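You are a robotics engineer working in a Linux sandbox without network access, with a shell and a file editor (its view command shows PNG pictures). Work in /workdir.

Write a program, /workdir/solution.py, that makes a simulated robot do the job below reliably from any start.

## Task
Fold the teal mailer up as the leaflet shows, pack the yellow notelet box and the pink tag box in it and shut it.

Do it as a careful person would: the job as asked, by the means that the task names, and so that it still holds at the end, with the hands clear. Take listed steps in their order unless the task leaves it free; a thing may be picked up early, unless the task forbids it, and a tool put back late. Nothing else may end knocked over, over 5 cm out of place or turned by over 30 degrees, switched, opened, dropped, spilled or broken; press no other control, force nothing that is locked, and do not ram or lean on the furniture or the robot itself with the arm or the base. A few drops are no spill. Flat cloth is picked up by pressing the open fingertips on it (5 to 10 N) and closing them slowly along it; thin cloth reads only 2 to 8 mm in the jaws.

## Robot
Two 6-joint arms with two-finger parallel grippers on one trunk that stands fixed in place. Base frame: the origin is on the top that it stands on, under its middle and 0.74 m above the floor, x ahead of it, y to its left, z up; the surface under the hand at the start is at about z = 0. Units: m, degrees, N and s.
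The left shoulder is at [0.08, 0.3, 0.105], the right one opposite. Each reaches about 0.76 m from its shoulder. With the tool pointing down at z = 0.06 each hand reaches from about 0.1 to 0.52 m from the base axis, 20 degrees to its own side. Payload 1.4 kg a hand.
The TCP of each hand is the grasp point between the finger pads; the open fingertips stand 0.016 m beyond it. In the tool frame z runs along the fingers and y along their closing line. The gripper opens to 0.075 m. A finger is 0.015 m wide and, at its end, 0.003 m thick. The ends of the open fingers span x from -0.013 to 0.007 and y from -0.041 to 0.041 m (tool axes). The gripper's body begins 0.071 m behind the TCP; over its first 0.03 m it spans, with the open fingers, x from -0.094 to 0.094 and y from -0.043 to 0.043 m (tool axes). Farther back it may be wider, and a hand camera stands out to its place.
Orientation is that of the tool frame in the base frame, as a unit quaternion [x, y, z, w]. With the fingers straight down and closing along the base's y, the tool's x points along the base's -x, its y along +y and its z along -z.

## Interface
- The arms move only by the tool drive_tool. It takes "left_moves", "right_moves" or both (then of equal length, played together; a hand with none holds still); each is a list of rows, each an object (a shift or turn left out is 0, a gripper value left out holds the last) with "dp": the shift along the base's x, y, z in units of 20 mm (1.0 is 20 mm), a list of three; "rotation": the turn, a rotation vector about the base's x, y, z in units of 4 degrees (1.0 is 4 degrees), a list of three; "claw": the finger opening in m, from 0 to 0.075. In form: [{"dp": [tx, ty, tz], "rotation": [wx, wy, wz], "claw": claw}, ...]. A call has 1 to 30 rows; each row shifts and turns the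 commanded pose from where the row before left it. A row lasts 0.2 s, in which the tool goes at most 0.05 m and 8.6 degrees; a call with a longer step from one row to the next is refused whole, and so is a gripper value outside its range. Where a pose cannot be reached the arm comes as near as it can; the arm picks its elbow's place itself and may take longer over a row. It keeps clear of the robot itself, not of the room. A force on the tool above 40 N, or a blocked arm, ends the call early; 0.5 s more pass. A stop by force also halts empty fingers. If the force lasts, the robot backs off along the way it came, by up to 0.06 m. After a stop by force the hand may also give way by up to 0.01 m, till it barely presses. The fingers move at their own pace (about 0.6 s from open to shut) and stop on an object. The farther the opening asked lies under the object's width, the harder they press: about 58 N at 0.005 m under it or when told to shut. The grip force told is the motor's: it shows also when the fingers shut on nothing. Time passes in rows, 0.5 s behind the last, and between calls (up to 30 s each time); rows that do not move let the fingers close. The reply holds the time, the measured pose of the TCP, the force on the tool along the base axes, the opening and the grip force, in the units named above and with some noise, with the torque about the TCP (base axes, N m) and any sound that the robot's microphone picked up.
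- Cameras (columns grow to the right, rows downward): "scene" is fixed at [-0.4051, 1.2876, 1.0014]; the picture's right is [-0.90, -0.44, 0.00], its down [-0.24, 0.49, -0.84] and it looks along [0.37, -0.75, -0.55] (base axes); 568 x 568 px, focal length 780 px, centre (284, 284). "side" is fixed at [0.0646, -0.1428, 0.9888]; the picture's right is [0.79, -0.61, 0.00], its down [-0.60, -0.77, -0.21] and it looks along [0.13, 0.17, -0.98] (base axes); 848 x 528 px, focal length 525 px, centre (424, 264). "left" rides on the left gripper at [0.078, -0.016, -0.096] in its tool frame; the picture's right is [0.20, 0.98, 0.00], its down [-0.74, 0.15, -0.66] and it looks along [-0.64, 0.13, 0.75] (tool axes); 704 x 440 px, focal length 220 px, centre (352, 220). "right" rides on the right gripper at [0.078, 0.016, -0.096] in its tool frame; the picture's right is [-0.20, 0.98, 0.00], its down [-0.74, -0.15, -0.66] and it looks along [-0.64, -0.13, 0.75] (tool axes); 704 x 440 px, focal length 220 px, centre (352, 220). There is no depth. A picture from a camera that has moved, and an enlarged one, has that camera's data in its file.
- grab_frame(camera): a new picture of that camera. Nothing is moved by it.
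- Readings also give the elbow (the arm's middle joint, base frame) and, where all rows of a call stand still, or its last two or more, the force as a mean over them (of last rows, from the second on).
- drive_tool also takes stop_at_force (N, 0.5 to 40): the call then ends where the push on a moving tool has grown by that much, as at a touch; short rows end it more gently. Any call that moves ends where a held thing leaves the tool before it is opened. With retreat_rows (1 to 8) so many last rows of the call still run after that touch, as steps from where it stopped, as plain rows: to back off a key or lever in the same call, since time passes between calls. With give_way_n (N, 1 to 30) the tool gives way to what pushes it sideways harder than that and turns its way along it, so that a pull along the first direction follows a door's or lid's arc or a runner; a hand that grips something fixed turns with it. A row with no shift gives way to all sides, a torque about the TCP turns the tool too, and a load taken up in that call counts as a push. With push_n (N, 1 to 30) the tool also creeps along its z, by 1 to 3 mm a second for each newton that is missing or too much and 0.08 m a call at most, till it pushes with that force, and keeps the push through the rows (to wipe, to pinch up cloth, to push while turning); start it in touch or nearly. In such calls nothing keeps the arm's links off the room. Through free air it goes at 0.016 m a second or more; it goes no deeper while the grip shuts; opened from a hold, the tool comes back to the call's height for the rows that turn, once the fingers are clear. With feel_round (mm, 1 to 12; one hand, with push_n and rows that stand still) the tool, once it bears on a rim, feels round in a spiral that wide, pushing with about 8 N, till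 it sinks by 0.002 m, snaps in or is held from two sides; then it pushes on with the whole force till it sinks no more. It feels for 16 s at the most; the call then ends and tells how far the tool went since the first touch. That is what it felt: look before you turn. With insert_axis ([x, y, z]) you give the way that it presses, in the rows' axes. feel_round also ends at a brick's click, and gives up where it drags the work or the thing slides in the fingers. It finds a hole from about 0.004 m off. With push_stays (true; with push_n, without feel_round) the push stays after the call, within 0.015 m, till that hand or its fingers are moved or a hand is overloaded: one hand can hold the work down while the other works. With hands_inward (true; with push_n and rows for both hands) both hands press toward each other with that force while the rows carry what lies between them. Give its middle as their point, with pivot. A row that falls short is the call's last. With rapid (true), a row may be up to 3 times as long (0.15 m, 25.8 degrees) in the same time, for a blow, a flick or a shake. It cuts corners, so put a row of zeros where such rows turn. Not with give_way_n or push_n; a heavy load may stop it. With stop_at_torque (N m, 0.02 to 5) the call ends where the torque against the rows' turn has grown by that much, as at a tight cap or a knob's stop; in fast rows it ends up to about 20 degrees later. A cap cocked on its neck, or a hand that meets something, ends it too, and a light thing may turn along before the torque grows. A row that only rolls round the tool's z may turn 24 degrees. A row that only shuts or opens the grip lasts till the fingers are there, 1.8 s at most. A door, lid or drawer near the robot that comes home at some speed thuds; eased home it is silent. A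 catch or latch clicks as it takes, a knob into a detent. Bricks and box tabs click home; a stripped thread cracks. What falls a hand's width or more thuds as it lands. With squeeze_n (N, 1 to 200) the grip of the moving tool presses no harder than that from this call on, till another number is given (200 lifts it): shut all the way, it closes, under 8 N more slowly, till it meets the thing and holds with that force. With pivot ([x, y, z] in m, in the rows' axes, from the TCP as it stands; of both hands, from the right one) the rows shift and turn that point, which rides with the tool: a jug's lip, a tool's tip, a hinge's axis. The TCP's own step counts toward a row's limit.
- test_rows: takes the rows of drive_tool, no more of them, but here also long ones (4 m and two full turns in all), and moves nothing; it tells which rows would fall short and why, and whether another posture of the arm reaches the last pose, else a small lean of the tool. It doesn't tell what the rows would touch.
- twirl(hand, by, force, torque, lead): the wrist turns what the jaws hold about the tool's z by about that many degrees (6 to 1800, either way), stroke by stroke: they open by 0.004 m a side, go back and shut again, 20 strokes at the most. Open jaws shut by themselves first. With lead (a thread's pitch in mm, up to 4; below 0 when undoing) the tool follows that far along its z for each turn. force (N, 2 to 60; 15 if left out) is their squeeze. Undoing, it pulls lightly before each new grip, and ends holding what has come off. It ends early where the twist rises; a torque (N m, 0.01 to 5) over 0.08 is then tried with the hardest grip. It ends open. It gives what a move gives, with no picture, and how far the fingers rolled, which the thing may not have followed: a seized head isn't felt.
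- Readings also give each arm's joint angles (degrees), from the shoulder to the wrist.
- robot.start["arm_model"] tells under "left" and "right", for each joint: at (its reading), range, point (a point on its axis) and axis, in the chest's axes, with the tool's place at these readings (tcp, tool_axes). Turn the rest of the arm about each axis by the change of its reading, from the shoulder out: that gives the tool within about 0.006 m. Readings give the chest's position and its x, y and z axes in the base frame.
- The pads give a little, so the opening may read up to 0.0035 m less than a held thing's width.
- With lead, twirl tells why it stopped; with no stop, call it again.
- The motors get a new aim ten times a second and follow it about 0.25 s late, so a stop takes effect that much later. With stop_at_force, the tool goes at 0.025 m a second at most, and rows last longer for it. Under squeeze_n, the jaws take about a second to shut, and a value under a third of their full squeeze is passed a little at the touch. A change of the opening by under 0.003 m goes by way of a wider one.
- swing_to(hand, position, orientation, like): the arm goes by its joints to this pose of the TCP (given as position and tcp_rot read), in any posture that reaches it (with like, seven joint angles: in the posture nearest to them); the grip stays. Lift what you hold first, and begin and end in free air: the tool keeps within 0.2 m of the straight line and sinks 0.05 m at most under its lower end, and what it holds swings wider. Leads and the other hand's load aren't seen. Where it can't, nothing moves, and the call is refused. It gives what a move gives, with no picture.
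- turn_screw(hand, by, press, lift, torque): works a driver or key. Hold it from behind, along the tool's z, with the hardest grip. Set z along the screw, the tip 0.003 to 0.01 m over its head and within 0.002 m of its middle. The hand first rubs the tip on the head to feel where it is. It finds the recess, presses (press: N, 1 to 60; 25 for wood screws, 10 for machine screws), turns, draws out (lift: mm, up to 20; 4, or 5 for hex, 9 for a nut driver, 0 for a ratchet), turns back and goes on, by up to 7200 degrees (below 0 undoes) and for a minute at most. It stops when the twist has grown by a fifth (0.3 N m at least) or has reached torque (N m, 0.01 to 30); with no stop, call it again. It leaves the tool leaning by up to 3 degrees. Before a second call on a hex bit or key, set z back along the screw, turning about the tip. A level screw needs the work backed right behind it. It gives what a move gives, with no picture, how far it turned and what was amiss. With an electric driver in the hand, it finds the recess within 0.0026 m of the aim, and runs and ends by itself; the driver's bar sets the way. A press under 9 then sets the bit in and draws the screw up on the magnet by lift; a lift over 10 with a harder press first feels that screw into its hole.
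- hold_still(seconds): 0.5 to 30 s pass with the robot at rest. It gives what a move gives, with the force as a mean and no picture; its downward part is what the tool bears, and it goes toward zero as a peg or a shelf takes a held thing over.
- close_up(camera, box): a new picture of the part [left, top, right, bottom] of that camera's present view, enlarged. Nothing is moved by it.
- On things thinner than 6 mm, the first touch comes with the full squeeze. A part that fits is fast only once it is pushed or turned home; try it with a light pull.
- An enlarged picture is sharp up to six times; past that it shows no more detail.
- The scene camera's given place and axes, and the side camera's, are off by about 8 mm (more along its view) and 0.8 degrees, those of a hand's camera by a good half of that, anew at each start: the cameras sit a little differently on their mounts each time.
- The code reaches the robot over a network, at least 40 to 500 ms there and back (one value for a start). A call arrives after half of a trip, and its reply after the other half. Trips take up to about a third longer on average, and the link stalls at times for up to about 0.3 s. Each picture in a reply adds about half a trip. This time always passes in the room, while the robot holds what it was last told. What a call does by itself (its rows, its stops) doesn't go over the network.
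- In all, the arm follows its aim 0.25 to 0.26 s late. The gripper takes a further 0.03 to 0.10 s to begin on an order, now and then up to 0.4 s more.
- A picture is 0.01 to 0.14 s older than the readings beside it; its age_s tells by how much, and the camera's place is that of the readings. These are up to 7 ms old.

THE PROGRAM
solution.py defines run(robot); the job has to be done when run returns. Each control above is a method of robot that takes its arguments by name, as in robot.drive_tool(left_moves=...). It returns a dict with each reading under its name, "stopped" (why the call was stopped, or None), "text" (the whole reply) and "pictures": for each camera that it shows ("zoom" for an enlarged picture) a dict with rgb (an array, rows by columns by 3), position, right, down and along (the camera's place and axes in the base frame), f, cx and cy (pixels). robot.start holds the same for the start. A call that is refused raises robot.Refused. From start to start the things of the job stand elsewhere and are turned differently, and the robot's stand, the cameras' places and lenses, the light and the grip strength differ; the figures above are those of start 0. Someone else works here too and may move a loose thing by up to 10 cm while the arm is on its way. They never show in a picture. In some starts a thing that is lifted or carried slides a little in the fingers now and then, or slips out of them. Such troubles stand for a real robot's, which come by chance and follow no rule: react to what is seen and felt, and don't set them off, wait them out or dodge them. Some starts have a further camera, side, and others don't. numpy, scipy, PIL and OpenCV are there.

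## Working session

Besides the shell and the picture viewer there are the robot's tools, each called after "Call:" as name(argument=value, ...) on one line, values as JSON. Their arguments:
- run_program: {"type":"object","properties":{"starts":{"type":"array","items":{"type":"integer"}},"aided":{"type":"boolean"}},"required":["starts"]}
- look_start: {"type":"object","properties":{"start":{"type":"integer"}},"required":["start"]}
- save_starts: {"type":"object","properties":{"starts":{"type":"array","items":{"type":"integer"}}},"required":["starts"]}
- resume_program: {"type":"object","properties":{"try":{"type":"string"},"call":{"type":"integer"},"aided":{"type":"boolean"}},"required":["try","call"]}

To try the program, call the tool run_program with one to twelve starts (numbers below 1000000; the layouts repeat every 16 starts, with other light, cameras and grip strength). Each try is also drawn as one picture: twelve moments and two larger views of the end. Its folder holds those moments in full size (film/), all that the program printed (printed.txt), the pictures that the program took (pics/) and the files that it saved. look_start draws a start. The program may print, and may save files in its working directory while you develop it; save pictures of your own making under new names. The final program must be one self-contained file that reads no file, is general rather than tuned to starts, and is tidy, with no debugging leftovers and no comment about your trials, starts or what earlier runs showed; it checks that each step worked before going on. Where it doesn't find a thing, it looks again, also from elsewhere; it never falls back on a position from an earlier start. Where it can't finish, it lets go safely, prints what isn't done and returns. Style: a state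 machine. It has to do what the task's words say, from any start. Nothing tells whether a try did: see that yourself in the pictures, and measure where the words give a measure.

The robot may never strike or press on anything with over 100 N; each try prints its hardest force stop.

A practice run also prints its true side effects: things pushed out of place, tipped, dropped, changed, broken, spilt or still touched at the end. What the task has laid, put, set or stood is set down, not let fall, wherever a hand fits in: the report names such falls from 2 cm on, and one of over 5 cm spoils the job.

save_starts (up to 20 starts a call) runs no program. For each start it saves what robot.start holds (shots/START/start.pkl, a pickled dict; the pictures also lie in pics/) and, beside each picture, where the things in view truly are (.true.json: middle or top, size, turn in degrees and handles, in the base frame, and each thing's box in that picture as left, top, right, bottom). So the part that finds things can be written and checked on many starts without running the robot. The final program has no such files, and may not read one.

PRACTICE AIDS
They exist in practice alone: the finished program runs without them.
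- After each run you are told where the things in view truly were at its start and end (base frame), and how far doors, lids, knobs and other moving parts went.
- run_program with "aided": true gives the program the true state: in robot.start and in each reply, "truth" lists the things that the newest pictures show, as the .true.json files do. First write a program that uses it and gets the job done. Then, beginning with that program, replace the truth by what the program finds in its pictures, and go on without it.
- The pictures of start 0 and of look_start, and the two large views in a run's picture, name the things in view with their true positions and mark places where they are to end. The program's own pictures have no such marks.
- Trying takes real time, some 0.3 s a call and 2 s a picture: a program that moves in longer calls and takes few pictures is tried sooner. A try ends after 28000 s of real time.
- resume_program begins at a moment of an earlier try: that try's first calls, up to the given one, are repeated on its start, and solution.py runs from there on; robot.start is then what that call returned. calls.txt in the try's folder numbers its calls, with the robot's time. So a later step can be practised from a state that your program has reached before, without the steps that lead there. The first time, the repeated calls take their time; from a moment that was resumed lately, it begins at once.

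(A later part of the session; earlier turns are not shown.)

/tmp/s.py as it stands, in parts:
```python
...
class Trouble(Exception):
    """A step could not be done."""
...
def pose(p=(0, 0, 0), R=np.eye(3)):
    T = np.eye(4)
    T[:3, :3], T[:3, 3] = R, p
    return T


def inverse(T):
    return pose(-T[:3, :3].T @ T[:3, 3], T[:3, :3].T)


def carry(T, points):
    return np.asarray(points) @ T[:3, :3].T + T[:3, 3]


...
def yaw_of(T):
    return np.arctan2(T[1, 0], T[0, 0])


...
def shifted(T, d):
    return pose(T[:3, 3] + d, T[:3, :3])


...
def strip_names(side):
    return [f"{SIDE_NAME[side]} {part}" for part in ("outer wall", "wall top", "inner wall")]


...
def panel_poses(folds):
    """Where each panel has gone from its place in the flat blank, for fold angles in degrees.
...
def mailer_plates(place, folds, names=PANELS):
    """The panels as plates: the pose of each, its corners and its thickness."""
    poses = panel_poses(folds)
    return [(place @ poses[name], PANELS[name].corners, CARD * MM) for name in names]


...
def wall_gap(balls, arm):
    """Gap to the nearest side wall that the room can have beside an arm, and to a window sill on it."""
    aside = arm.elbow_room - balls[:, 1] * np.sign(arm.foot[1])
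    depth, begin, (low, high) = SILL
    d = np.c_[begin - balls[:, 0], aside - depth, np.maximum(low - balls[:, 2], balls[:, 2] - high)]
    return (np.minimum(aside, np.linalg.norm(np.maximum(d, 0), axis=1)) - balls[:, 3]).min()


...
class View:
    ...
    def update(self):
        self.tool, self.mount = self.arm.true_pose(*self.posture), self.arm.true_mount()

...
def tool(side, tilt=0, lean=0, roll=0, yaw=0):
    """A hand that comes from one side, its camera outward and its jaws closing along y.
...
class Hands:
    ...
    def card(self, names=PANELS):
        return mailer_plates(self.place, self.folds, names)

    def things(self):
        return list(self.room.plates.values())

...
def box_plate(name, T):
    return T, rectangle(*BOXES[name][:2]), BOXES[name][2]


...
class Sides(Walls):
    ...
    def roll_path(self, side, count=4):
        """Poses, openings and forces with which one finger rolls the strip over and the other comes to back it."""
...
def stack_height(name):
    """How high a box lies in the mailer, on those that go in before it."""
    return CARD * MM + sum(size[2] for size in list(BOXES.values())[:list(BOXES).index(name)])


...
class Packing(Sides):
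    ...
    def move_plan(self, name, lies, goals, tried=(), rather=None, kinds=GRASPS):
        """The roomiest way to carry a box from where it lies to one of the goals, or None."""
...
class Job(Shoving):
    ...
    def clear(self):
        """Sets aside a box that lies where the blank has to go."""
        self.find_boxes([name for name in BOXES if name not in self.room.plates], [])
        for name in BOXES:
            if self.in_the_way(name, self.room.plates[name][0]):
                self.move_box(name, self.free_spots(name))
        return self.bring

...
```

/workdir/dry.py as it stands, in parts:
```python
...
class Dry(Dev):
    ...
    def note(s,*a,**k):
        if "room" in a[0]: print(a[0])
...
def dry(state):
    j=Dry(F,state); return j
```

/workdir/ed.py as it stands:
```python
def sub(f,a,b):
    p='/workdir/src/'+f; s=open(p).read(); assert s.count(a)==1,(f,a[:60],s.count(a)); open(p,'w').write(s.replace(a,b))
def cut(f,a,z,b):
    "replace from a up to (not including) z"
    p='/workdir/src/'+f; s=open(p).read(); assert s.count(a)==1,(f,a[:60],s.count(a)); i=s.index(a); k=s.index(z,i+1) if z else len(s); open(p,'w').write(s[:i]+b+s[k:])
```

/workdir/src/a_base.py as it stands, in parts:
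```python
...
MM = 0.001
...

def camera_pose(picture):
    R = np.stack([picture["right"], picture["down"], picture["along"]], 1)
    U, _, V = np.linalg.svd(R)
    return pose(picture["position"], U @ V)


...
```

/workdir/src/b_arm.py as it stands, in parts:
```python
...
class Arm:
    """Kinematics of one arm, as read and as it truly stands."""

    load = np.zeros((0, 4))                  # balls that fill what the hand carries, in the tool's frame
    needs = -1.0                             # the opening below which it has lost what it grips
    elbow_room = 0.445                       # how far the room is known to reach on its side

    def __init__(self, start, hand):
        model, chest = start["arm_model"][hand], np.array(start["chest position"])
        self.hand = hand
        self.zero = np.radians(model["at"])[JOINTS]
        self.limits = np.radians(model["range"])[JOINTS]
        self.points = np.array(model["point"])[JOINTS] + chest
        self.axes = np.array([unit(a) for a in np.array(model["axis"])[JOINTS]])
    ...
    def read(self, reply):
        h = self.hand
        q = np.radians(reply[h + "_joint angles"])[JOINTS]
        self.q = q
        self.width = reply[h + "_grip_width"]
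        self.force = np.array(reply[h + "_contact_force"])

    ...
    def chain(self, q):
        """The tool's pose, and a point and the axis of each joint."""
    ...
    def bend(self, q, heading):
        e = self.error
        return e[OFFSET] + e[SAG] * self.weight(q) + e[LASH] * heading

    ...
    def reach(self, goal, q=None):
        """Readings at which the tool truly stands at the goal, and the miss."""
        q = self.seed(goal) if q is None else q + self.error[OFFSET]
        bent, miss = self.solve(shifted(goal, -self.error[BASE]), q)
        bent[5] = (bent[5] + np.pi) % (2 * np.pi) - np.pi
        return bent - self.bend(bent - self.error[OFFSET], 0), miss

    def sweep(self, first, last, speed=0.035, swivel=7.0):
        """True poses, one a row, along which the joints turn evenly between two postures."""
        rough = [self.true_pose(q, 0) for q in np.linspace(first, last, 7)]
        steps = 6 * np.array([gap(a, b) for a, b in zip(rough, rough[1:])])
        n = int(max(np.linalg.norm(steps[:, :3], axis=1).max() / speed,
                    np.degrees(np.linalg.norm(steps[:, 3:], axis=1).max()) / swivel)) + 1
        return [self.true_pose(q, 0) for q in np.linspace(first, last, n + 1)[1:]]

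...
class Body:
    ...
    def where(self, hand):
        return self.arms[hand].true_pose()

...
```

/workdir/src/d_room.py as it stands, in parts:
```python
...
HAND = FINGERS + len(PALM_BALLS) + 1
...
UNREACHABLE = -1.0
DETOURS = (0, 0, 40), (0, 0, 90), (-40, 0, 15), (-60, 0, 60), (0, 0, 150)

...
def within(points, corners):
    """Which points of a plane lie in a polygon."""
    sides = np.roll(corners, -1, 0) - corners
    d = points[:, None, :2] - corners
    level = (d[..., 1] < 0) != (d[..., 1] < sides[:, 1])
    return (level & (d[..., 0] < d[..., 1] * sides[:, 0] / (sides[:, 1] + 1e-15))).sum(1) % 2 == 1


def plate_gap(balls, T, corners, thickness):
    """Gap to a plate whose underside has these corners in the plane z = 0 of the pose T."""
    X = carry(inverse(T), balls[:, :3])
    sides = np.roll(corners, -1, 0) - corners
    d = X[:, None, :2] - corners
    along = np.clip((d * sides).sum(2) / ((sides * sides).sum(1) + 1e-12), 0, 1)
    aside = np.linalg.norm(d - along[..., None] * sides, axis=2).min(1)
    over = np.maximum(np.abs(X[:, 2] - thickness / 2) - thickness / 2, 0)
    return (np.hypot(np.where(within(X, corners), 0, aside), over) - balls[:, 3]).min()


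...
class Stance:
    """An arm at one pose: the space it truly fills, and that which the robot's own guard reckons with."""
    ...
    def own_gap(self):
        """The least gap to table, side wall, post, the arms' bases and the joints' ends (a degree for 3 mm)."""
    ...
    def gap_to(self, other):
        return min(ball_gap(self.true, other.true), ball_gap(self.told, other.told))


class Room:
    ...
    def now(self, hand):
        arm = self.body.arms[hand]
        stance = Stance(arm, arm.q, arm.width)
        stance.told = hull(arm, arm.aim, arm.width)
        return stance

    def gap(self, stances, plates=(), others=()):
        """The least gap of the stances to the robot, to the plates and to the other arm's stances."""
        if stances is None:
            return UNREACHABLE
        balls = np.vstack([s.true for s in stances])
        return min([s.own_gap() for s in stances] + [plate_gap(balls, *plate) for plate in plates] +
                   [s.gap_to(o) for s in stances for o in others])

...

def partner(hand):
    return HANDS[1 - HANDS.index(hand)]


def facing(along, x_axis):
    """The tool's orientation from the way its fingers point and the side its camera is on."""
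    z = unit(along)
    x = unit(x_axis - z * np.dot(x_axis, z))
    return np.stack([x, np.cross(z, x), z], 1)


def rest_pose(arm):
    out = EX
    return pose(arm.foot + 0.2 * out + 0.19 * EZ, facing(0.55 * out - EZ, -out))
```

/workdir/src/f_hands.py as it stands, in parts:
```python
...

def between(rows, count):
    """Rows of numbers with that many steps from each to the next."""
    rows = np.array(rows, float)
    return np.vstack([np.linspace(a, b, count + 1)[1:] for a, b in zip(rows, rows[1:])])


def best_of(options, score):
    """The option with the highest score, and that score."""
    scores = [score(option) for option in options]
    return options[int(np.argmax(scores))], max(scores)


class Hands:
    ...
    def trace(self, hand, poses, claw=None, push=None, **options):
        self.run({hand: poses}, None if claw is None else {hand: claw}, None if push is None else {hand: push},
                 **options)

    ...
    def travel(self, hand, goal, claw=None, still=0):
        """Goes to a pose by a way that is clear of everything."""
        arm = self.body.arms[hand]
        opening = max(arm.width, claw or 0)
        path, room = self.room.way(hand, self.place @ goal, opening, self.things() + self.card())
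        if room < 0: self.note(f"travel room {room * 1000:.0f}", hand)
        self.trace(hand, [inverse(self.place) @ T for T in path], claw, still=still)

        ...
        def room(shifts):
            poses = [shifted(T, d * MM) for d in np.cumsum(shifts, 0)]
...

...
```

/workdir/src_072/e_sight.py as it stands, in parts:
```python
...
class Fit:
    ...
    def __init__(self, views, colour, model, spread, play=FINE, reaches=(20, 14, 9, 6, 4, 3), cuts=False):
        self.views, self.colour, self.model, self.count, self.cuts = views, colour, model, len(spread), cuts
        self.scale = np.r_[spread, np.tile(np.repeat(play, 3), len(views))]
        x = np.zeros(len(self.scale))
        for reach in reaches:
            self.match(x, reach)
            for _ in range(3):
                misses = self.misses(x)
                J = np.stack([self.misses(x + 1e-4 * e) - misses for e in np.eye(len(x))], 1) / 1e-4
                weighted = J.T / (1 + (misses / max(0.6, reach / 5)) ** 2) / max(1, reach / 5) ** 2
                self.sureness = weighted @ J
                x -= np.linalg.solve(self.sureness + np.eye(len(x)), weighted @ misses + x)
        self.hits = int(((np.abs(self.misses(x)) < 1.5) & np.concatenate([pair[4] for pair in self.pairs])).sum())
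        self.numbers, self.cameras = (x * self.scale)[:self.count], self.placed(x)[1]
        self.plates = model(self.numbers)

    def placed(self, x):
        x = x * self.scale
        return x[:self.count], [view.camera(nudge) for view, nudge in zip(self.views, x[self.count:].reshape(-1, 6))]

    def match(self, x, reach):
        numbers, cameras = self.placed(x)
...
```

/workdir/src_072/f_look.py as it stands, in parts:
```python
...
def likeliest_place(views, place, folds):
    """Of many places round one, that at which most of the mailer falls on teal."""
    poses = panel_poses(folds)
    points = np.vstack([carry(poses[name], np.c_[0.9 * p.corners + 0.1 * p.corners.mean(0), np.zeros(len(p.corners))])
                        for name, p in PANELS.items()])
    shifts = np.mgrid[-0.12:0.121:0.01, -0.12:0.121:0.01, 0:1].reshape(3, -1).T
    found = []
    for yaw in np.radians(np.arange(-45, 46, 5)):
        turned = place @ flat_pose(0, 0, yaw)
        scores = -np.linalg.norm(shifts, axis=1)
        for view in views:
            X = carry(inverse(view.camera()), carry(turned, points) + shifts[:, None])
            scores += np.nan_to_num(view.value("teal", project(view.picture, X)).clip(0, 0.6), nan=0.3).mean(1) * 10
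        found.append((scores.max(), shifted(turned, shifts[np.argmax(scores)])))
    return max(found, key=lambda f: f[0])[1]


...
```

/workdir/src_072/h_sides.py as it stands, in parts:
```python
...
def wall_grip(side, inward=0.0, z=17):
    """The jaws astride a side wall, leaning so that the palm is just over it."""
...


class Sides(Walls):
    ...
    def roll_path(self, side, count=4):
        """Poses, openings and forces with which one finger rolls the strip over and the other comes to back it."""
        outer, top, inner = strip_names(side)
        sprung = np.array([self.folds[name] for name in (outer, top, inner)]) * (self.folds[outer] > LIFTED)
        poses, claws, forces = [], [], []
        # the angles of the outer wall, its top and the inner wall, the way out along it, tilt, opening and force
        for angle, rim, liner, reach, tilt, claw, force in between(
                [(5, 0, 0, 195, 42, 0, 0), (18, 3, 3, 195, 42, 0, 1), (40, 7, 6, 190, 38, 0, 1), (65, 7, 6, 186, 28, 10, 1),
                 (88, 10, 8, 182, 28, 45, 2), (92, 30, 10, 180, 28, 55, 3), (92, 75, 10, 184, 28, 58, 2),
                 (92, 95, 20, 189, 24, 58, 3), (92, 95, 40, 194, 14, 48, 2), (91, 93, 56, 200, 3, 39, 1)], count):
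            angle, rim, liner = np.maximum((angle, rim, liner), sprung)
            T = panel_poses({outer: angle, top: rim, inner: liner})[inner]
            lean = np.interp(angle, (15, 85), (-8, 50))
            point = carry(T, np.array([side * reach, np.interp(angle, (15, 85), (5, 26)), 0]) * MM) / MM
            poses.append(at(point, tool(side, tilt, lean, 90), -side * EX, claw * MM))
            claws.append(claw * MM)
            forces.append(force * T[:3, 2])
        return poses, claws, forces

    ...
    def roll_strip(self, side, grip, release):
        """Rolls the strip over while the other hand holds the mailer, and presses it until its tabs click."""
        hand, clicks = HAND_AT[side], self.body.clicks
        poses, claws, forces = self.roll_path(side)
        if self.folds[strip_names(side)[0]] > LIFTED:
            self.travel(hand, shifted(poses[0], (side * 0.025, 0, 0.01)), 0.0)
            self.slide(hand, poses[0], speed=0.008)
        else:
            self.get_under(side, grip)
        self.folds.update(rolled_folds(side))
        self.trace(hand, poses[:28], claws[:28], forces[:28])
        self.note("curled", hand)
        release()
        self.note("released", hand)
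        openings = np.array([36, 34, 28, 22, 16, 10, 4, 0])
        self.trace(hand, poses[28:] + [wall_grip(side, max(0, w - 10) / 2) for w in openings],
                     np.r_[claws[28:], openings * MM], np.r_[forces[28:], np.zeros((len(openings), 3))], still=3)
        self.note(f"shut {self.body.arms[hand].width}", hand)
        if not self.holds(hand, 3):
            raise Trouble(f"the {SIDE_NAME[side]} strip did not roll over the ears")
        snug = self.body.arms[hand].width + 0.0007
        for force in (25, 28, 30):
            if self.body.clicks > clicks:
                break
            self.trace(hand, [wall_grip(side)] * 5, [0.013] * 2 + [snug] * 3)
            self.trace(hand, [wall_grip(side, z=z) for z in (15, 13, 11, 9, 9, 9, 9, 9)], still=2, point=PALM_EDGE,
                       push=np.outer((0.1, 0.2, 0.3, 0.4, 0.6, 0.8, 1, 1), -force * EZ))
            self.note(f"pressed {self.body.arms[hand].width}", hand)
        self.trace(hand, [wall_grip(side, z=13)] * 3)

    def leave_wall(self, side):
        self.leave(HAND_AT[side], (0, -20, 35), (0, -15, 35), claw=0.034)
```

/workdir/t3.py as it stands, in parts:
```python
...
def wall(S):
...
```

```bash
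cd /workdir; cp -r src src_075
cat > e1.py <<'E'
from ed import *
cut('h_sides.py','''        snug = self.body''','''    def leave_wall''','''        for _ in range(3):
            self.seat(side)
            if self.body.clicks > clicks:
                break
        self.trace(hand, [wall_grip(side, z=13)] * 3)

    def seat(self, side):
        """The jaws bring the tabs over their slots and ease off while the palm presses on the wall."""
        for opening, forces in ((0.013, (0, 0, 2, 4, 6, 8, 8)), (0.0, (8, 8, 8, 8, 8, 8, 12, 16, 20, 24, 28, 28)),
                                (0.0118, [28] * 14)):
            self.trace(HAND_AT[side], [wall_grip(side, z=10)] * len(forces), opening, np.outer(forces, -EZ),
                       point=PALM_EDGE)
        self.note(f"pressed {self.body.arms[HAND_AT[side]].width}", HAND_AT[side])

''')
sub('d_room.py','''def plate_gap(balls, T, corners, thickness):
    """Gap to a plate whose''','''def plate_gaps(balls, T, corners, thickness):
    """Each ball's gap to a plate whose''')
sub('d_room.py','''    return (np.hypot(np.where(within(X, corners), 0, aside), over) - balls[:, 3]).min()
''','''    return np.hypot(np.where(within(X, corners), 0, aside), over) - balls[:, 3]


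def plate_gap(balls, *plate):
    return plate_gaps(balls, *plate).min()
''')
cut('d_room.py','''    def gap(self, stances''','''def partner''','''    def gaps(self, stances, plates=(), others=()):
        """Each stance's least gap to the robot, to the plates and to the other arm's stances."""
        balls = np.vstack([s.true for s in stances])
        return np.min([[min([s.own_gap()] + [s.gap_to(o) for o in others]) for s in stances]] +
                      [plate_gaps(balls, *plate).reshape(len(stances), -1).min(1) for plate in plates], 0)

    def gap(self, stances, plates=(), others=()):
        return UNREACHABLE if stances is None else self.gaps(stances, plates, others).min()

    def way(self, hand, goal, opening, plates):
        """Poses that lead to the goal, as clear of everything as can be."""
        arm, start = self.body.arms[hand], self.body.where(hand)
        other = [self.now(partner(hand))]
        first, (last, miss) = arm.q, arm.reach(goal)
        if miss > 1e-3:
            raise Trouble(f"the {hand} hand cannot reach")

        def shortfall(knots):
            """By how much a route lacks the gap that is wanted. Near its ends their own gaps will do."""
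            stances = [Stance(arm, q, opening) for a, b in zip(knots, knots[1:])
                       for q in np.linspace(a, b, int(np.abs(b - a).max() / 0.07) + 3)]
            gaps, hands = self.gaps(stances, plates, other), np.array([s.true[:HAND, :3] for s in stances])
            wanted = [gaps[k] - 0.002 + 0.2 * np.linalg.norm(hands - hands[k], axis=2).min(1) for k in (0, -1)]
            return (np.minimum(np.minimum(*wanted), 0.012) - gaps).max()

        def beside(T, shift):
            q, miss = arm.reach(shifted(T, np.array(shift) * MM))
            return [np.clip(q, arm.limits[:, 0] + 0.05, arm.limits[:, 1] - 0.05)] if miss < 1e-3 else []

        ups, downs = ([[]] + [beside(T, shift) for shift in DETOURS] for T in (start, goal))
        routes = [up + down for up, down in sorted(product(ups, downs), key=lambda pair: len(pair[0] + pair[1]))]
        rest = [arm.reach(rest_pose(arm))[0]]
        routes += [up + rest + down for up, down in zip(ups, downs)]
        best = np.inf, None
        for knots in ([first] + route + [last] for route in routes):
            best = min(best, (shortfall(knots), knots), key=lambda option: option[0])
            if best[0] <= 0:
                break
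        self.short = best[0]  # dev
        return [T for a, b in zip(best[1], best[1][1:]) for T in arm.sweep(a, b)]


''')
sub('f_hands.py','''        path, room = self.room.way(''','''        path = self.room.way(''')
sub('f_hands.py','''        if room < 0: self.note(f"travel room {room * 1000:.0f}", hand)''','''        if self.room.short > 0.006: self.note(f"travel lacks {self.room.short * 1000:.0f}", hand)''')
sub('d_room.py','''    out = EX
    return pose(arm.foot + 0.2 * out + 0.19 * EZ, facing(0.55 * out - EZ, -out))''','''    return pose(arm.foot + (0.2, 0, 0.19), facing(0.55 * EX - EZ, -EX))''')
E
python e1.py; cat dry.py | head -70; cat d11.py; cat lab.py | grep -n "def \|^from\|^import"
```

```text
"dry run: kinematics only, prints tight gaps"
from off import *
import inspect
class F: start={'truth':[],'clock':0}
class Dry(Dev):
    LIM=0.010
    def run(s,paths,claws=None,pushes=None,still=0,leeway=0,point=TIP_POINT):
        who='/'.join(f.function for f in inspect.stack()[1:5] if f.function not in ('trace','<module>','slide'))
        for h,path in paths.items():
            arm=s.body.arms[h]; q=arm.q; worst={}
            for k,T in enumerate(path):
                q,miss=arm.reach(s.place@T,q)
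                if miss>1e-3: print('   UNREACH',who,h,k); raise Trouble('reach')
                if claws and h in claws: c=np.atleast_1d(claws[h]); arm.claw=arm.width=float(c[min(k,len(c)-1)])
                f=np.zeros(3)
                if pushes and h in pushes: p=np.atleast_2d(pushes[h]); f=s.place[:3,:3]@p[min(k,len(p)-1)]
                S=Stance(arm,q,arm.width,f); o=s.room.now(partner(h))
                d=dict(slack=S.slack*2e-3,table=(S.true[FINGERS:,2]-S.true[FINGERS:,3]).min(),post=min(post_gap(b) for b in (S.true,S.told)),
                  base=min(base_gap(b[:HAND],arm.foot*m) for b in (S.true,S.told) for m in (1,np.array([1,-1,1]))),upper=ball_gap(S.told[:HAND],S.told[UPPER_ARM])-.003,arm=S.gap_to(o)-.003)
                d['WALL']=wall_gap(S.true,arm)
                for n,p in s.room.plates.items(): d[n]=plate_gap(S.true,*p)
                for n,p in zip(PANELS,s.card()): 
                    d['P:'+n]=plate_gap(S.true[FINGERS:],*p)+.004
                    if s.fingers or 'travel' in who: d['f:'+n]=plate_gap(S.true[:FINGERS],*p)+.006
                for n,v in d.items():
                    if v<s.LIM and v<worst.get(n,(9,))[0]: worst[n]=(v,k)
            arm.q=q; arm.aim=q+arm.torques(q,f)/STIFFNESS
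            if worst: print('  ',who,h,len(path),' '.join(f'{n}={v*1000:.0f}@{k}' for n,(v,k) in worst.items()))
    fingers=False
    def wait(s,t): pass
    def note(s,*a,**k):
        if "room" in a[0]: print(a[0])
    def look(s,*a,**k): pass
    def snap(s,*a,**k): pass
    def keep(s,*a,**k): pass
    def rest(s,h):
        arm=s.body.arms[h]
        if np.abs(gap(s.body.where(h),rest_pose(arm))).max()>0.03: s.travel(h,inverse(s.place)@rest_pose(arm))
def dry(state):
    j=Dry(F,state); return j
"kinematic dry run through all states"
from dry import *
j=make(int(sys.argv[1])); j.__class__=Dry; del j.note; j.LIM=0.004; j.holds=lambda *a:True
j.body.swing=lambda *a:None
j.choose_place()
if 'SYM' in os.environ:
    for a in j.body.arms.values(): a.elbow_room=.445
for b in BOXES:
    if j.in_the_way(b,j.room.plates[b][0]): j.room.plates[b]=box_plate(b,j.move_plan(b,j.room.plates[b][0],j.free_spots(b)).goal)
j.look=lambda:[]; j.find_again=lambda:None
while j.bring()==j.bring: j.tries['bring']+=1
for st in 'first_ear walls front_wall front_ear front_ear upright side_wall side_wall'.split():
    print(st); getattr(j,st)(); j.measured=dict(j.folds)
print('sprung'); j.folds.update(zip(strip_names(1),(45,45,50))); j.side_wall()
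print('shut'); 
try: j.shut()
except Trouble as e: print(e); j.free_hands()
j.finish(); print(j.missing())
for h,a in j.body.arms.items(): print([round(j.room.gap(j.room.stances(h,[perch(a,*p)],0),j.things()+j.card())*1000) for p in PERCHES])
1:import sys,pickle,glob,json,os
5:import vis
7:def aim(z,x):
9:def truth(reply): return {t['name'].replace('teal mailer','').strip() or 'mailer':t for t in reply['truth']}
10:def mailer_truth(reply):
12:def angles(reply): return {k:v['now'] for k,v in truth(reply).items() if 'now' in v and abs(v['now'])>0.5}
13:def zoom(b,cam,P,half):
16:def views(b,h,B):
23:def calibrate_truth(b,h,B):
35:        def res(x):
41:def keep(b,name,**extra):
43:def restore(robot,name):
47:def fresh(robot):
50:def sd(a): return np.sin(np.radians(a))
51:def cd(a): return np.cos(np.radians(a))
```

```bash
cd /workdir; cat > t1.py <<'E'
from dry import *
j=dry('075_start40/side_wall2.pkl'); j.T={}
print(j.place[:3,3],np.degrees(yaw_of(j.place)),[a.elbow_room for a in j.body.arms.values()])
poses,claws,forces=j.roll_path(-1)
arm=j.body.arms['left']; q=None
for k in range(0,len(poses),2):
    q,m=arm.reach(j.place@poses[k],q); S=Stance(arm,q,claws[k]); T,P,A=arm.chain(q+arm.bend(q,0)); P=P+arm.error[BASE]
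    print(k,f'wall {wall_gap(S.true,arm)*1000:.0f}','elbow',np.round(P[2]*1000),'w1',np.round(P[3]*1000),'w2',np.round(P[4]*1000),'maxy',round((S.true[:,1]+S.true[:,3]).max()*1000))
E
python t1.py; ls runs/075_start40/pics | grep -v json | awk -F_ '$1>325 && $1<395' | tr '\n' ' '
```

```text
[ 0.2 -0.   0. ] -89.76160371868991 [0.445, np.float64(1.6081)]
0 wall 29 elbow [122. 300. 368.] w1 [324. 315. 218.] w2 [348. 317. 138.] maxy 362
2 wall 31 elbow [112. 299. 369.] w1 [324. 312. 232.] w2 [348. 314. 152.] maxy 359
4 wall 43 elbow [ 73. 296. 371.] w1 [298. 301. 259.] w2 [335. 302. 183.] maxy 347
6 wall 64 elbow [ 23. 298. 364.] w1 [262. 283. 285.] w2 [315. 279. 220.] maxy 344
8 wall 86 elbow [-20. 313. 350.] w1 [222. 263. 301.] w2 [288. 250. 251.] maxy 359
10 wall 57 elbow [-46. 342. 332.] w1 [185. 244. 307.] w2 [255. 215. 272.] maxy 388
12 wall 28 elbow [-53. 371. 319.] w1 [158. 234. 299.] w2 [225. 190. 275.] maxy 417
14 wall 7 elbow [-51. 392. 310.] w1 [140. 231. 277.] w2 [203. 177. 265.] maxy 438
16 wall 5 elbow [-42. 394. 315.] w1 [138. 224. 268.] w2 [199. 167. 258.] maxy 440
18 wall 7 elbow [-34. 392. 320.] w1 [140. 219. 263.] w2 [200. 160. 253.] maxy 438
20 wall 12 elbow [-25. 387. 327.] w1 [142. 212. 256.] w2 [200. 152. 246.] maxy 433
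22 wall 19 elbow [-14. 380. 335.] w1 [144. 205. 245.] w2 [200. 143. 235.] maxy 426
24 wall 25 elbow [ -4. 374. 341.] w1 [144. 200. 235.] w2 [198. 136. 224.] maxy 420
26 wall 31 elbow [  5. 368. 346.] w1 [144. 194. 229.] w2 [195. 129. 215.] maxy 414
28 wall 36 elbow [ 15. 363. 351.] w1 [143. 184. 227.] w2 [190. 117. 209.] maxy 409
30 wall 46 elbow [ 27. 353. 356.] w1 [142. 168. 229.] w2 [184.  99. 206.] maxy 399
32 wall 59 elbow [ 39. 340. 362.] w1 [142. 149. 232.] w2 [179.  81. 201.] maxy 386
34 wall 77 elbow [ 50. 322. 367.] w1 [143. 127. 236.] w2 [175.  61. 195.] maxy 368
333_left.png 336_right.png 338_zoom.png 340_left.png 344_right.png 346_zoom.png 366_left.png 369_right.png 371_zoom.png 373_left.png 378_right.png 380_zoom.png 
```

```bash
cd /workdir; cat > t1.py <<'E'
from dry import *
j=dry('075_start40/side_wall2.pkl'); j.T={}
print(j.place[:3,3]*1000)
side=-1; arm=j.body.arms['left']; outer,top,inner=strip_names(side)
j.folds.update({'back wall':86})
H=j.stances('right',[wall_grip(1,z=15)],0.009)
for angle, rim, liner, reach, tilt, claw, force in [(65, 7, 6, 186, 28, 10, 1),(76, 8, 7, 184, 28, 28, 1),(88, 10, 8, 182, 28, 45, 2), (92, 30, 10, 180, 28, 55, 3), (92, 75, 10, 184, 28, 58, 2),(92, 95, 20, 189, 24, 58, 3)]:
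    T = panel_poses({outer: angle, top: rim, inner: liner})[inner]
    point = carry(T, np.array([side * reach, np.interp(angle, (15, 85), (5, 26)), 0]) * MM) / MM
    print(angle,rim,np.round(point),'now',tilt,round(np.interp(angle, (15, 85), (-8, 50))))
    for lean in (25,33,40,50):
        row=[]
        for t in (12,20,28,36):
            S=j.stances('left',[at(point, tool(side, t, lean, 90), -side * EX, claw * MM)],claw*MM,force*T[:3,2])
            b=S[0].true
            strip=mailer_plates(j.place,{outer: angle, top: rim, inner: liner},[outer,top,inner])
            row.append('w%3.0f t%3.0f s%3.0f o%3.0f'%(wall_gap(b,arm)*1000,min(plate_gap(b,*p) for p in j.card(TALL))*1000,min(plate_gap(b[FINGERS:],*p) for p in strip)*1000,S[0].gap_to(H[0])*1000))
        print('   lean',lean,' | '.join(row))
E
python t1.py
```

```text
[245.   -1.9   0. ]
65 7 [-123.   20.   92.] now 28 33
   lean 25 w 57 t 23 s 53 o103 | w 55 t 23 s 53 o119 | w 59 t 24 s 56 o134 | w 69 t 26 s 59 o148
   lean 33 w 35 t 32 s 49 o101 | w 33 t 32 s 51 o116 | w 41 t 32 s 53 o132 | w 55 t 33 s 56 o146
   lean 40 w 16 t 39 s 46 o 99 | w 13 t 39 s 47 o115 | w 23 t 38 s 48 o130 | w 41 t 37 s 51 o145
   lean 50 w-12 t 40 s 36 o 99 | w-17 t 40 s 36 o114 | w -6 t 39 s 38 o130 | w 18 t 38 s 42 o144
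76 8 [-104.   23.   95.] now 28 43
   lean 25 w 62 t 20 s 50 o 92 | w 58 t 20 s 53 o108 | w 60 t 19 s 57 o122 | w 68 t 18 s 61 o132
   lean 33 w 41 t 28 s 47 o 92 | w 37 t 28 s 51 o106 | w 42 t 27 s 54 o119 | w 53 t 25 s 57 o129
   lean 40 w 23 t 34 s 44 o 89 | w 18 t 32 s 45 o105 | w 25 t 29 s 49 o117 | w 39 t 26 s 53 o128
   lean 50 w -3 t 34 s 33 o 89 | w -9 t 32 s 35 o104 | w -2 t 29 s 40 o116 | w 17 t 26 s 46 o127
88 10 [-83.  26.  94.] now 28 50
   lean 25 w 68 t  6 s 52 o 77 | w 62 t 17 s 58 o 90 | w 63 t 16 s 62 o102 | w 68 t 15 s 66 o113
   lean 33 w 49 t 13 s 50 o 75 | w 43 t 21 s 54 o 86 | w 45 t 19 s 58 o 98 | w 54 t 16 s 63 o110
   lean 40 w 31 t 24 s 45 o 72 | w 25 t 24 s 49 o 84 | w 28 t 19 s 54 o 96 | w 40 t 16 s 60 o108
   lean 50 w  8 t 28 s 35 o 70 | w -0 t 24 s 41 o 82 | w  4 t 20 s 47 o 95 | w 19 t 15 s 55 o107
92 30 [-66.  26.  86.] now 28 50
   lean 25 w 74 t-11 s 64 o 66 | w 66 t -1 s 69 o 77 | w 65 t  9 s 73 o 89 | w 69 t  8 s 74 o101
   lean 33 w 55 t  5 s 59 o 62 | w 47 t  7 s 63 o 74 | w 48 t 12 s 66 o 86 | w 55 t 10 s 66 o 98
   lean 40 w 39 t 19 s 55 o 60 | w 31 t 19 s 57 o 72 | w 32 t 15 s 59 o 84 | w 41 t 11 s 59 o 97
   lean 50 w 19 t 26 s 47 o 60 | w  8 t 21 s 47 o 72 | w  9 t 16 s 48 o 85 | w 21 t 10 s 50 o 97
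92 75 [-49.  26.  64.] now 28 50
   lean 25 w 85 t-11 s 61 o 68 | w 75 t-11 s 57 o 79 | w 72 t-10 s 52 o 88 | w 75 t -4 s 49 o 98
   lean 33 w 68 t  3 s 52 o 66 | w 58 t  2 s 47 o 76 | w 56 t  1 s 43 o 86 | w 61 t  2 s 42 o 96
   lean 40 w 54 t 17 s 44 o 66 | w 43 t 11 s 39 o 76 | w 41 t  7 s 37 o 85 | w 49 t  5 s 36 o 95
   lean 50 w 37 t 26 s 36 o 64 | w 24 t 20 s 32 o 73 | w 23 t 12 s 31 o 83 | w 32 t  6 s 32 o 92
92 95 [-47.  26.  44.] now 24 50
   lean 25 w 90 t-11 s 44 o 75 | w 81 t-11 s 39 o 88 | w 78 t-11 s 36 o 97 | w 82 t-12 s 35 o106
   lean 33 w 74 t -5 s 37 o 68 | w 65 t  1 s 32 o 86 | w 63 t -4 s 30 o 95 | w 69 t-11 s 31 o105
   lean 40 w 62 t  6 s 34 o 57 | w 51 t  4 s 29 o 85 | w 50 t  7 s 28 o 94 | w 58 t  1 s 31 o104
   lean 50 w 48 t 24 s 33 o 50 | w 35 t 16 s 30 o 79 | w 34 t 12 s 29 o 91 | w 44 t 11 s 30 o100
```

```bash
cd /workdir; cat > e1.py <<'E'
from ed import *
sub('h_sides.py','''            lean = np.interp(angle, (15, 85), (-8, 50))''','''            lean = np.interp(angle + rim, (15, 46, 72, 98, 122, 187), (-8, 11, 28, 38, 41, 50))''')
sub('b_arm.py','elbow_room = 0.445 ','elbow_room = 0.44  ')
sub('f_look.py','''    shifts = np.mgrid[-0.12:0.121:0.01, -0.12:0.121:0.01, 0:1]''','''    shifts = np.mgrid[-0.14:0.141:0.01, -0.17:0.171:0.01, 0:1]''')
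E
python e1.py; ls shots | tr '\n' ' '; sed -i 's/j.LIM=0.004/j.LIM=float(os.environ.get("LIM",0.004))/' d11.py; sed -i 's/if "room" in a\[0\]/if "room" in a[0] or "lacks" in a[0]/' dry.py; time LIM=0.006 python d11.py 8 2>&1 | cut -c1-230 | awk '/^first_ear/{p=1} p'
```

```text
0 1 10 11 12 13 14 15 2 3 4 5 6 7 8 9 first_ear
plan -1 90 room 20
walls
   travel/pinch/raise_walls left 9 slack=-7@8
   pinch/raise_walls left 5 slack=-1@0
   raise_walls/walls left 13 P:left back ear=-6@12
   raise_walls/walls left 10 P:left back ear=-9@7 P:lid=-27@8 P:left lid wing=-27@9 P:back wall=-9@9 P:tuck flap=-33@9
front_wall
front_ear
front_ear
upright
side_wall
   seat/roll_strip/side_wall right 7 table=6@0
   seat/roll_strip/side_wall right 12 table=6@9
   seat/roll_strip/side_wall right 14 table=6@3
   seat/roll_strip/side_wall right 7 table=6@0
   seat/roll_strip/side_wall right 12 table=6@10
   seat/roll_strip/side_wall right 14 table=6@5
   seat/roll_strip/side_wall right 7 table=6@0
   seat/roll_strip/side_wall right 12 table=6@1
   seat/roll_strip/side_wall right 14 table=6@7
side_wall
sprung
   seat/roll_strip/side_wall right 7 table=6@0
   seat/roll_strip/side_wall right 12 table=6@3
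   seat/roll_strip/side_wall right 14 table=6@11
   seat/roll_strip/side_wall right 7 table=6@6
   seat/roll_strip/side_wall right 12 table=6@6
   seat/roll_strip/side_wall right 14 table=6@9
   seat/roll_strip/side_wall right 7 table=6@1
   seat/roll_strip/side_wall right 12 table=6@11
   seat/roll_strip/side_wall right 14 table=6@6
shut
   shut_lid/shut right 12 P:tuck flap=-4@11 P:lid=-6@11 P:right lid wing=-0@11
   withdraw/shut_lid/shut right 6 P:lid=-6@1 P:tuck flap=-4@1 P:right lid wing=-0@1
['the yellow notelet box is not packed', 'the pink tag box is not packed', 'the lid is not shut']
[12, 53]
[20, 58]
real	0m53.348s
user	0m52.804s
sys	0m0.121s
```

```bash
cd /workdir; cat > t1.py <<'E'
from dry import *
import time
for st,name in (('075_start28/fill1.pkl','yellow notelet box'),('075_start71/fill2.pkl','pink tag box'),('075_start32/fill2.pkl','pink tag box'),('075_start32/fill1.pkl','yellow notelet box')):
    j=dry(st); j.T={}; j.LIM=0.008
    goal=j.place @ pose((0, 0.001, stack_height(name)))
    _,hand,G,start,goal=plan=j.move_plan(name,j.room.plates[name][0],[goal]); print(st,hand,round(plan.room*1000),np.round(start[:2,3],3),'folds',round(j.folds['back wall']),round(j.folds['lid']))
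    arm=j.body.arms[hand]; taken, put = inverse(j.place) @ start @ G, inverse(j.place) @ goal @ G
    del j.room.plates[name]; arm.q=arm.aim=arm.reach(j.place@shifted(taken,.03*EZ))[0]; arm.width=BOXES[name][1]
    _, corners, height = box_plate(name, goal)
    arm.load = np.c_[carry(inverse(G), np.c_[0.85 * corners, [height / 2] * 4]), [0.6 * height] * 4]
    t=time.time(); path=j.room.way(hand,j.place@shifted(put,(0.09-goal[2,3])*EZ),arm.width,j.things()+j.card()); print('  short',round(j.room.short*1000),round(time.time()-t,1),'s')
    print('  ',[tuple(np.round(carry(inverse(j.place)@T,TIP_POINT)*1000).astype(int).tolist()) for T in path[::2]])
    S=j.room.stances(hand,path,arm.width)
    for n,p in zip(PANELS,j.card()):
        g=j.room.gaps(S,[p])
        if g.min()<0.008: print('    ',n,np.round(g*1000).astype(int))
E
python t1.py
```

```text
075_start28/fill1.pkl left 18 [0.2 0.3] folds 83 1
  short 18 2.0 s
   [(-323, -5, 56), (-327, -47, 94), (-301, -13, 113), (-265, 16, 129), (-219, 37, 141), (-166, 48, 150), (-108, 46, 155), (-49, 30, 157), (9, -1, 156), (62, -45, 151), (39, -13, 113)]
     floor [11  3 -3  8 19 28 26 24 22 21 19 17 16 14 12 11  9  7  6  7  8  9]
     front wall [11  3 -3  8 19 28 26 24 22 21 19 17 16 14 12 11  9  7  6  7  8  9]
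     back wall [11  3 -3  8 19 28 26 24 22 21 19 17 16 14 12 11  9  7  6  7  8  9]
     lid [11  3 -3  8 19 28 26 24 22 21 19 17 16 -5  5 11  9  7  6  7  8  9]
     tuck flap [11  3 -3  8 19 28 26 24 22 21 18 17 16 -4 -1 10  9  7  6  7  8  9]
     left front ear [11  3 -3  8 19 28 26 24 22 21 19 17 16 14 12 11  9  7  6  7  8  9]
     left back ear [11  3 -3  8 19 28 26 24 22 21 19 17 16 14 12 11  9  7  6  7  8  9]
     left lid wing [11  3 -3  8 19 28 26 24 22 21 19 10  0 -4 12 11  9  7  6  7  8  9]
     left outer wall [11  3 -3  8 19 28 26 24 22 21 19 17 16 14 12 11  9  7  6  7  8  9]
     left wall top [11  3 -3  8 19 28 26 24 22 21 19 17 16 14 12 11  9  7  6  7  8  9]
     left inner wall [11  3 -3  8 19 28 26 24 22 21 19 17 16 14 12 11  9  7  6  7  8  9]
     right front ear [11  3 -3  8 19 28 26 24 22 21 19 17 16 14 12 11  9  7  6  7  8  9]
     right back ear [11  3 -3  8 19 28 26 24 22 21 19 17 16 14 12 11  9  7  6  7  8  9]
     right lid wing [11  3 -3  8 19 28 26 24 22 21 19 17 16 14 12 11  9  7  6  7  8  9]
     right outer wall [11  3 -3  8 19 28 26 24 22 21 19 17 16 14 12 11  9  7  6  7  8  9]
     right wall top [11  3 -3  8 19 28 26 24 22 21 19 17 16 14 12 11  9  7  6  7  8  9]
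     right inner wall [11  3 -3  8 19 28 26 24 22 21 19 17 16 14 12 11  9  7  6  7  8  9]
075_start71/fill2.pkl left 13 [0.3 0.3] folds 84 0
  short 13 1.9 s
   [(-319, -15, 56), (-318, -57, 94), (-291, -24, 111), (-252, 3, 126), (-203, 21, 137), (-147, 27, 145), (-86, 18, 150), (-25, -6, 152), (33, -46, 151), (13, -14, 113)]
     floor [16  7 -1  9 19 25 23 21 19 18 16 14 13 11  9  7  6  9 13 17]
     front wall [16  7 -1  9 19 25 23 21 19 18 16 14 13 11  9  7  6  9 13 17]
     back wall [16  7 -1  9 19 25 23 21 19 18 16 14 13 11  9  7  6  9 13 17]
     lid [16  7 -1  9 19 25 23 21 19 18 16 13 11 11  9  7  6  9 13 17]
     tuck flap [16  7 -1  9 19 25 23 21 19 18 16 12  0 11  9  7  6  9 13 17]
     left front ear [16  7 -1  9 19 25 23 21 19 18 16 14 13 11  9  7  6  9 13 17]
     left back ear [16  7 -1  9 19 25 23 21 19 18 16 14 13 11  9  7  6  9 13 17]
     left lid wing [16  7 -1  9 19 25 23 21 19 18  1  2 13 11  9  7  6  9 13 17]
     left outer wall [16  7 -1  9 19 25 23 21 19 18 16 14 13 11  9  7  6  9 13 17]
     left wall top [16  7 -1  9 19 25 23 21 19 18 16 14 13 11  9  7  6  9 13 17]
     left inner wall [16  7 -1  9 19 25 23 21 19 18 16 14 13 11  9  7  6  9 13 17]
     right front ear [16  7 -1  9 19 25 23 21 19 18 16 14 13 11  9  7  6  9 13 17]
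     right back ear [16  7 -1  9 19 25 23 21 19 18 16 14 13 11  9  7  6  9 13 17]
     right lid wing [16  7 -1  9 19 25 23 21 19 18 16 14 13 11  9  7  6  9 13 17]
     right outer wall [16  7 -1  9 19 25 23 21 19 18 16 14 13 11  9  7  6  9 13 17]
     right wall top [16  7 -1  9 19 25 23 21 19 18 16 14 13 11  9  7  6  9 13 17]
     right inner wall [16  7 -1  9 19 25 23 21 19 18 16 14 13 11  9  7  6  9 13 17]
075_start32/fill2.pkl right 19 [ 0.3 -0.3] folds 85 -1
  short 14 1.9 s
   [(304, -5, 56), (304, -47, 94), (275, -17, 112), (235, 6, 126), (185, 18, 138), (129, 18, 146), (70, 2, 151), (13, -31, 153), (-11, -35, 133), (0, 1, 94)]
     floor [11  2 -2  7 17 27 26 24 22 19 17 15 12 10  8  6 14 23 32]
     front wall [11  2 -2  7 17 27 26 24 22 19 17 15 12 10  8  6 14 23 32]
     back wall [11  2 -2  7 17 27 26 24 22 19 17 15 12 10  8  6 14 23 32]
     lid [11  2 -2  7 17 27 26 24 22 19 17 15 12 10  8  6 14 23 25]
     tuck flap [11  2 -2  7 17 27 26 24 22 19 13  1 12 10  8  6 14 23 26]
     left front ear [11  2 -2  7 17 27 26 24 22 19 17 15 12 10  8  6 14 23 32]
     left back ear [11  2 -2  7 17 27 26 24 22 19 17 15 12 10  8  6 14 23 32]
     left lid wing [11  2 -2  7 17 27 26 24 22 19 17 15 12 10  8  6 14 23 28]
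     left outer wall [11  2 -2  7 17 27 26 24 22 19 17 15 12 10  8  6 14 23 32]
     left wall top [11  2 -2  7 17 27 26 24 22 19 17 15 12 10  8  6 14 23 32]
     left inner wall [11  2 -2  7 17 27 26 24 22 19 17 15 12 10  8  6 14 23 32]
     right front ear [11  2 -2  7 17 27 26 24 22 19 17 15 12 10  8  6 14 23 32]
     right back ear [11  2 -2  7 17 27 26 24 22 19 17 15 12 10  8  6 14 23 32]
     right lid wing [11  2 -2  7 17 27 26 24 22 11  6 15 12 10  8  6 14 23 32]
     right outer wall [11  2 -2  7 17 27 26 24 22 19 17 15 12 10  8  6 14 23 32]
     right wall top [11  2 -2  7 17 27 26 24 22 19 17 15 12 10  8  6 14 23 32]
     right inner wall [11  2 -2  7 17 27 26 24 22 19 17 15 12 10  8  6 14 23 32]
075_start32/fill1.pkl left 20 [0.3 0.4] folds 85 -1
  short 4 2.2 s
   [(-368, -5, 56), (-366, -48, 95), (-355, -28, 116), (-339, -9, 138), (-318, 9, 163), (-289, 25, 179), (-249, 35, 182), (-205, 38, 183), (-158, 33, 181), (-111, 19, 177), (-64, -5, 170), (-20, -38, 161), (3, -39, 135), (0, 1, 95)]
```

```bash
cd /workdir; cat > e1.py <<'E'
from ed import *
cut('d_room.py','''        def shortfall(knots):''','''def partner''','''        ends = [Stance(arm, q, opening) for q in (first, last)]
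        ends = list(zip(self.gaps(ends, plates, other), ends))

        @cache
        def lack(a, b):
            """How much the way between two postures lacks of the gap wanted. Near the ends their own gaps will do."""
            count = int(np.abs(np.subtract(a, b)).max() / 0.07) + 3
            stances = [Stance(arm, q, opening) for q in np.linspace(a, b, count)]
            hands = np.array([s.true[:HAND, :3] for s in stances])
            wanted = [gap - 0.002 + 0.2 * np.linalg.norm(hands - end.true[:HAND, :3], axis=2).min(1)
                      for gap, end in ends]
            return np.sum(np.maximum(np.min(wanted, 0).clip(max=0.012) - self.gaps(stances, plates, other), 0) ** 2)

        def cost(route):
            knots = [tuple(q) for q in (first, *route, last)]
            return np.sqrt(sum(map(lack, knots, knots[1:])))

        def beside(T, shift):
            q, miss = arm.reach(shifted(T, np.array(shift) * MM))
            return [np.clip(q, arm.limits[:, 0] + 0.05, arm.limits[:, 1] - 0.05)] if miss < 1e-3 else []

        ups, downs = ([[]] + [beside(T, shift) for shift in DETOURS] for T in (start, goal))
        routes = sorted((up + down for up, down in product(ups, downs)), key=len)
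        routes += [up + [arm.reach(rest_pose(arm))[0]] + down for up, down in zip(ups, downs)]
        route = next((route for route in routes if cost(route) < 0.001), None)
        if route is None:
            route = min(routes, key=cost)
            if cost(route) > 0.005:
                route = bent(between([first, *route, last], 2)[:-1], cost)
        self.short = cost(route)  # dev
        return [T for a, b in zip([first, *route], [*route, last]) for T in arm.sweep(a, b)]


def bent(route, cost):
    """A route whose postures are changed by trial until it is clear."""
    chance = np.random.default_rng(0)
    for _ in range(250):
        if cost(route) < 0.004:
            break
        tried = route.copy()
        tried[chance.integers(len(route))] += chance.normal(0, 0.12, 6) * (chance.random(6) < 0.5)
        route = min(route, tried, key=cost)
    return route


''')
s=open('src/f_hands.py').read()
i=s.index('def between'); k=s.index('def best_of'); f=s[i:k]
sub('f_hands.py',f,'')
sub('a_base.py','def camera_pose',f+'def camera_pose')
E
python e1.py; sed -i 's/^    for n,p in zip(PANELS,j.card()):/    for n,p in [("all",0)]:/; s/g=j.room.gaps(S,\[p\])/g=j.room.gaps(S,j.card())/; s/if g.min()<0.008: //' t1.py; python t1.py
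```

```text
075_start28/fill1.pkl left 18 [0.2 0.3] folds 83 1
  short 0 2.6 s
   [(-320, 16, 56), (-323, 30, 105), (-327, 48, 162), (-273, 63, 170), (-214, 65, 178), (-154, 55, 186), (-96, 31, 195), (-46, 24, 218), (-1, 35, 263), (41, 34, 316), (60, 29, 255), (71, 20, 195), (75, 7, 136), (42, 4, 106)]
     all [28 34 43 33 23 22 21 20 19 18 17 16 15 14 18 23 27 31 36 33 23 19 18 18 18 17 13  9]
075_start71/fill2.pkl left 13 [0.3 0.3] folds 84 0
  short 1 1.6 s
   [(-319, 2, 59), (-309, -6, 112), (-307, 2, 148), (-322, 36, 174), (-319, 32, 184), (-291, 22, 190), (-253, 38, 215), (-209, 46, 237), (-161, 46, 257), (-112, 51, 249), (-59, 45, 238), (-5, 29, 222), (48, 2, 202), (96, -36, 178), (45, -24, 138), (10, -10, 108)]
     all [27 27 29 28 37 46 44 45 46 49 50 47 43 40 36 33 29 30 31 32 28 22 24 31 37 38 39 29 20 11 14 17]
075_start32/fill2.pkl right 19 [ 0.3 -0.3] folds 85 -1
  short 0 1.8 s
   [(304, 12, 59), (294, 2, 111), (290, 4, 152), (304, 25, 183), (302, 28, 189), (277, 29, 188), (240, 40, 210), (199, 44, 230), (156, 41, 247), (105, 43, 239), (52, 34, 226), (-3, 12, 209), (-54, -22, 187), (-56, -35, 155), (-9, -26, 123), (0, 1, 94)]
     all [23 23 27 25 33 41 41 42 43 44 54 51 47 43 39 36 32 33 33 28 22 23 33 37 38 39 32 25 19 25 25]
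075_start32/fill1.pkl left 20 [0.3 0.4] folds 85 -1
  short 4 1.3 s
   [(-368, -5, 56), (-366, -48, 95), (-355, -28, 116), (-339, -9, 138), (-318, 9, 163), (-289, 25, 179), (-249, 35, 182), (-205, 38, 183), (-158, 33, 181), (-111, 19, 177), (-64, -5, 170), (-20, -38, 161), (3, -39, 135), (0, 1, 95)]
     all [50 49 30 33 35 34 31 30 34 43 46 43 40 38 35 32 30 27 10 16 19 17 14 11 23 34 20]
```

```bash
cd /workdir; cat > e1.py <<'E'
from ed import *
sub('d_room.py','''DETOURS = (0, 0, 40), (0, 0, 90), (-40, 0, 15), (-60, 0, 60), (0, 0, 150)''','''DETOURS = (0, 0, 40), (-20, 130, 0), (0, 0, 90), (-40, 0, 15), (-60, 0, 60), (0, 0, 150)   # mm ahead, outward and up''')
sub('d_room.py','''arm.reach(shifted(T, np.array(shift) * MM))
            return [np.clip''','''arm.reach(shifted(T, np.array(shift) * (1, np.sign(arm.foot[1]), 1) * MM))
            return [np.clip''')
E
python e1.py; python t1.py
```

```text
075_start28/fill1.pkl left 18 [0.2 0.3] folds 83 1
  short 2 1.6 s
   [(-352, 18, 34), (-418, 15, 34), (-436, 20, 52), (-398, 38, 89), (-357, 45, 125), (-316, 39, 160), (-283, 35, 182), (-255, 41, 191), (-224, 44, 199), (-198, 39, 189), (-181, 24, 162), (-167, 6, 137), (-158, -14, 115), (-126, -14, 105), (-68, 1, 103), (-6, 5, 99)]
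     all [29 29 29 28 42 56 56 53 51 51 53 56 58 57 55 54 53 51 46 41 36 31 26 17 15 10 14 18 19 18 18  9]
075_start71/fill2.pkl left 13 [0.3 0.3] folds 84 0
  short 0 0.9 s
   [(-319, 7, 63), (-318, 3, 124), (-293, 9, 120), (-266, 13, 115), (-237, 13, 111), (-207, 10, 106), (-176, 2, 101), (-145, -11, 97), (-98, -10, 99), (-32, 1, 99)]
     all [34 37 18 20 22 23 25 27 28 30 32 28 19 17 30 28 34 28 23 17]
075_start32/fill2.pkl right 19 [ 0.3 -0.3] folds 85 -1
  short 0 0.9 s
   [(303, 17, 63), (303, 13, 124), (279, 17, 119), (253, 19, 115), (226, 17, 110), (199, 12, 106), (171, 3, 101), (144, -10, 96), (98, -9, 99), (33, 1, 99)]
     all [30 36 26 28 29 31 33 34 36 37 38 25 16 15 29 28 36 30 26 25]
075_start32/fill1.pkl left 20 [0.3 0.4] folds 85 -1
  short 0 0.1 s
   [(-339, 23, 42), (-278, 33, 57), (-216, 25, 72), (-157, -1, 87), (-99, -10, 100), (-34, 1, 100)]
     all [36 43 51 52 34 16 21 27 33 25 21 20]
```

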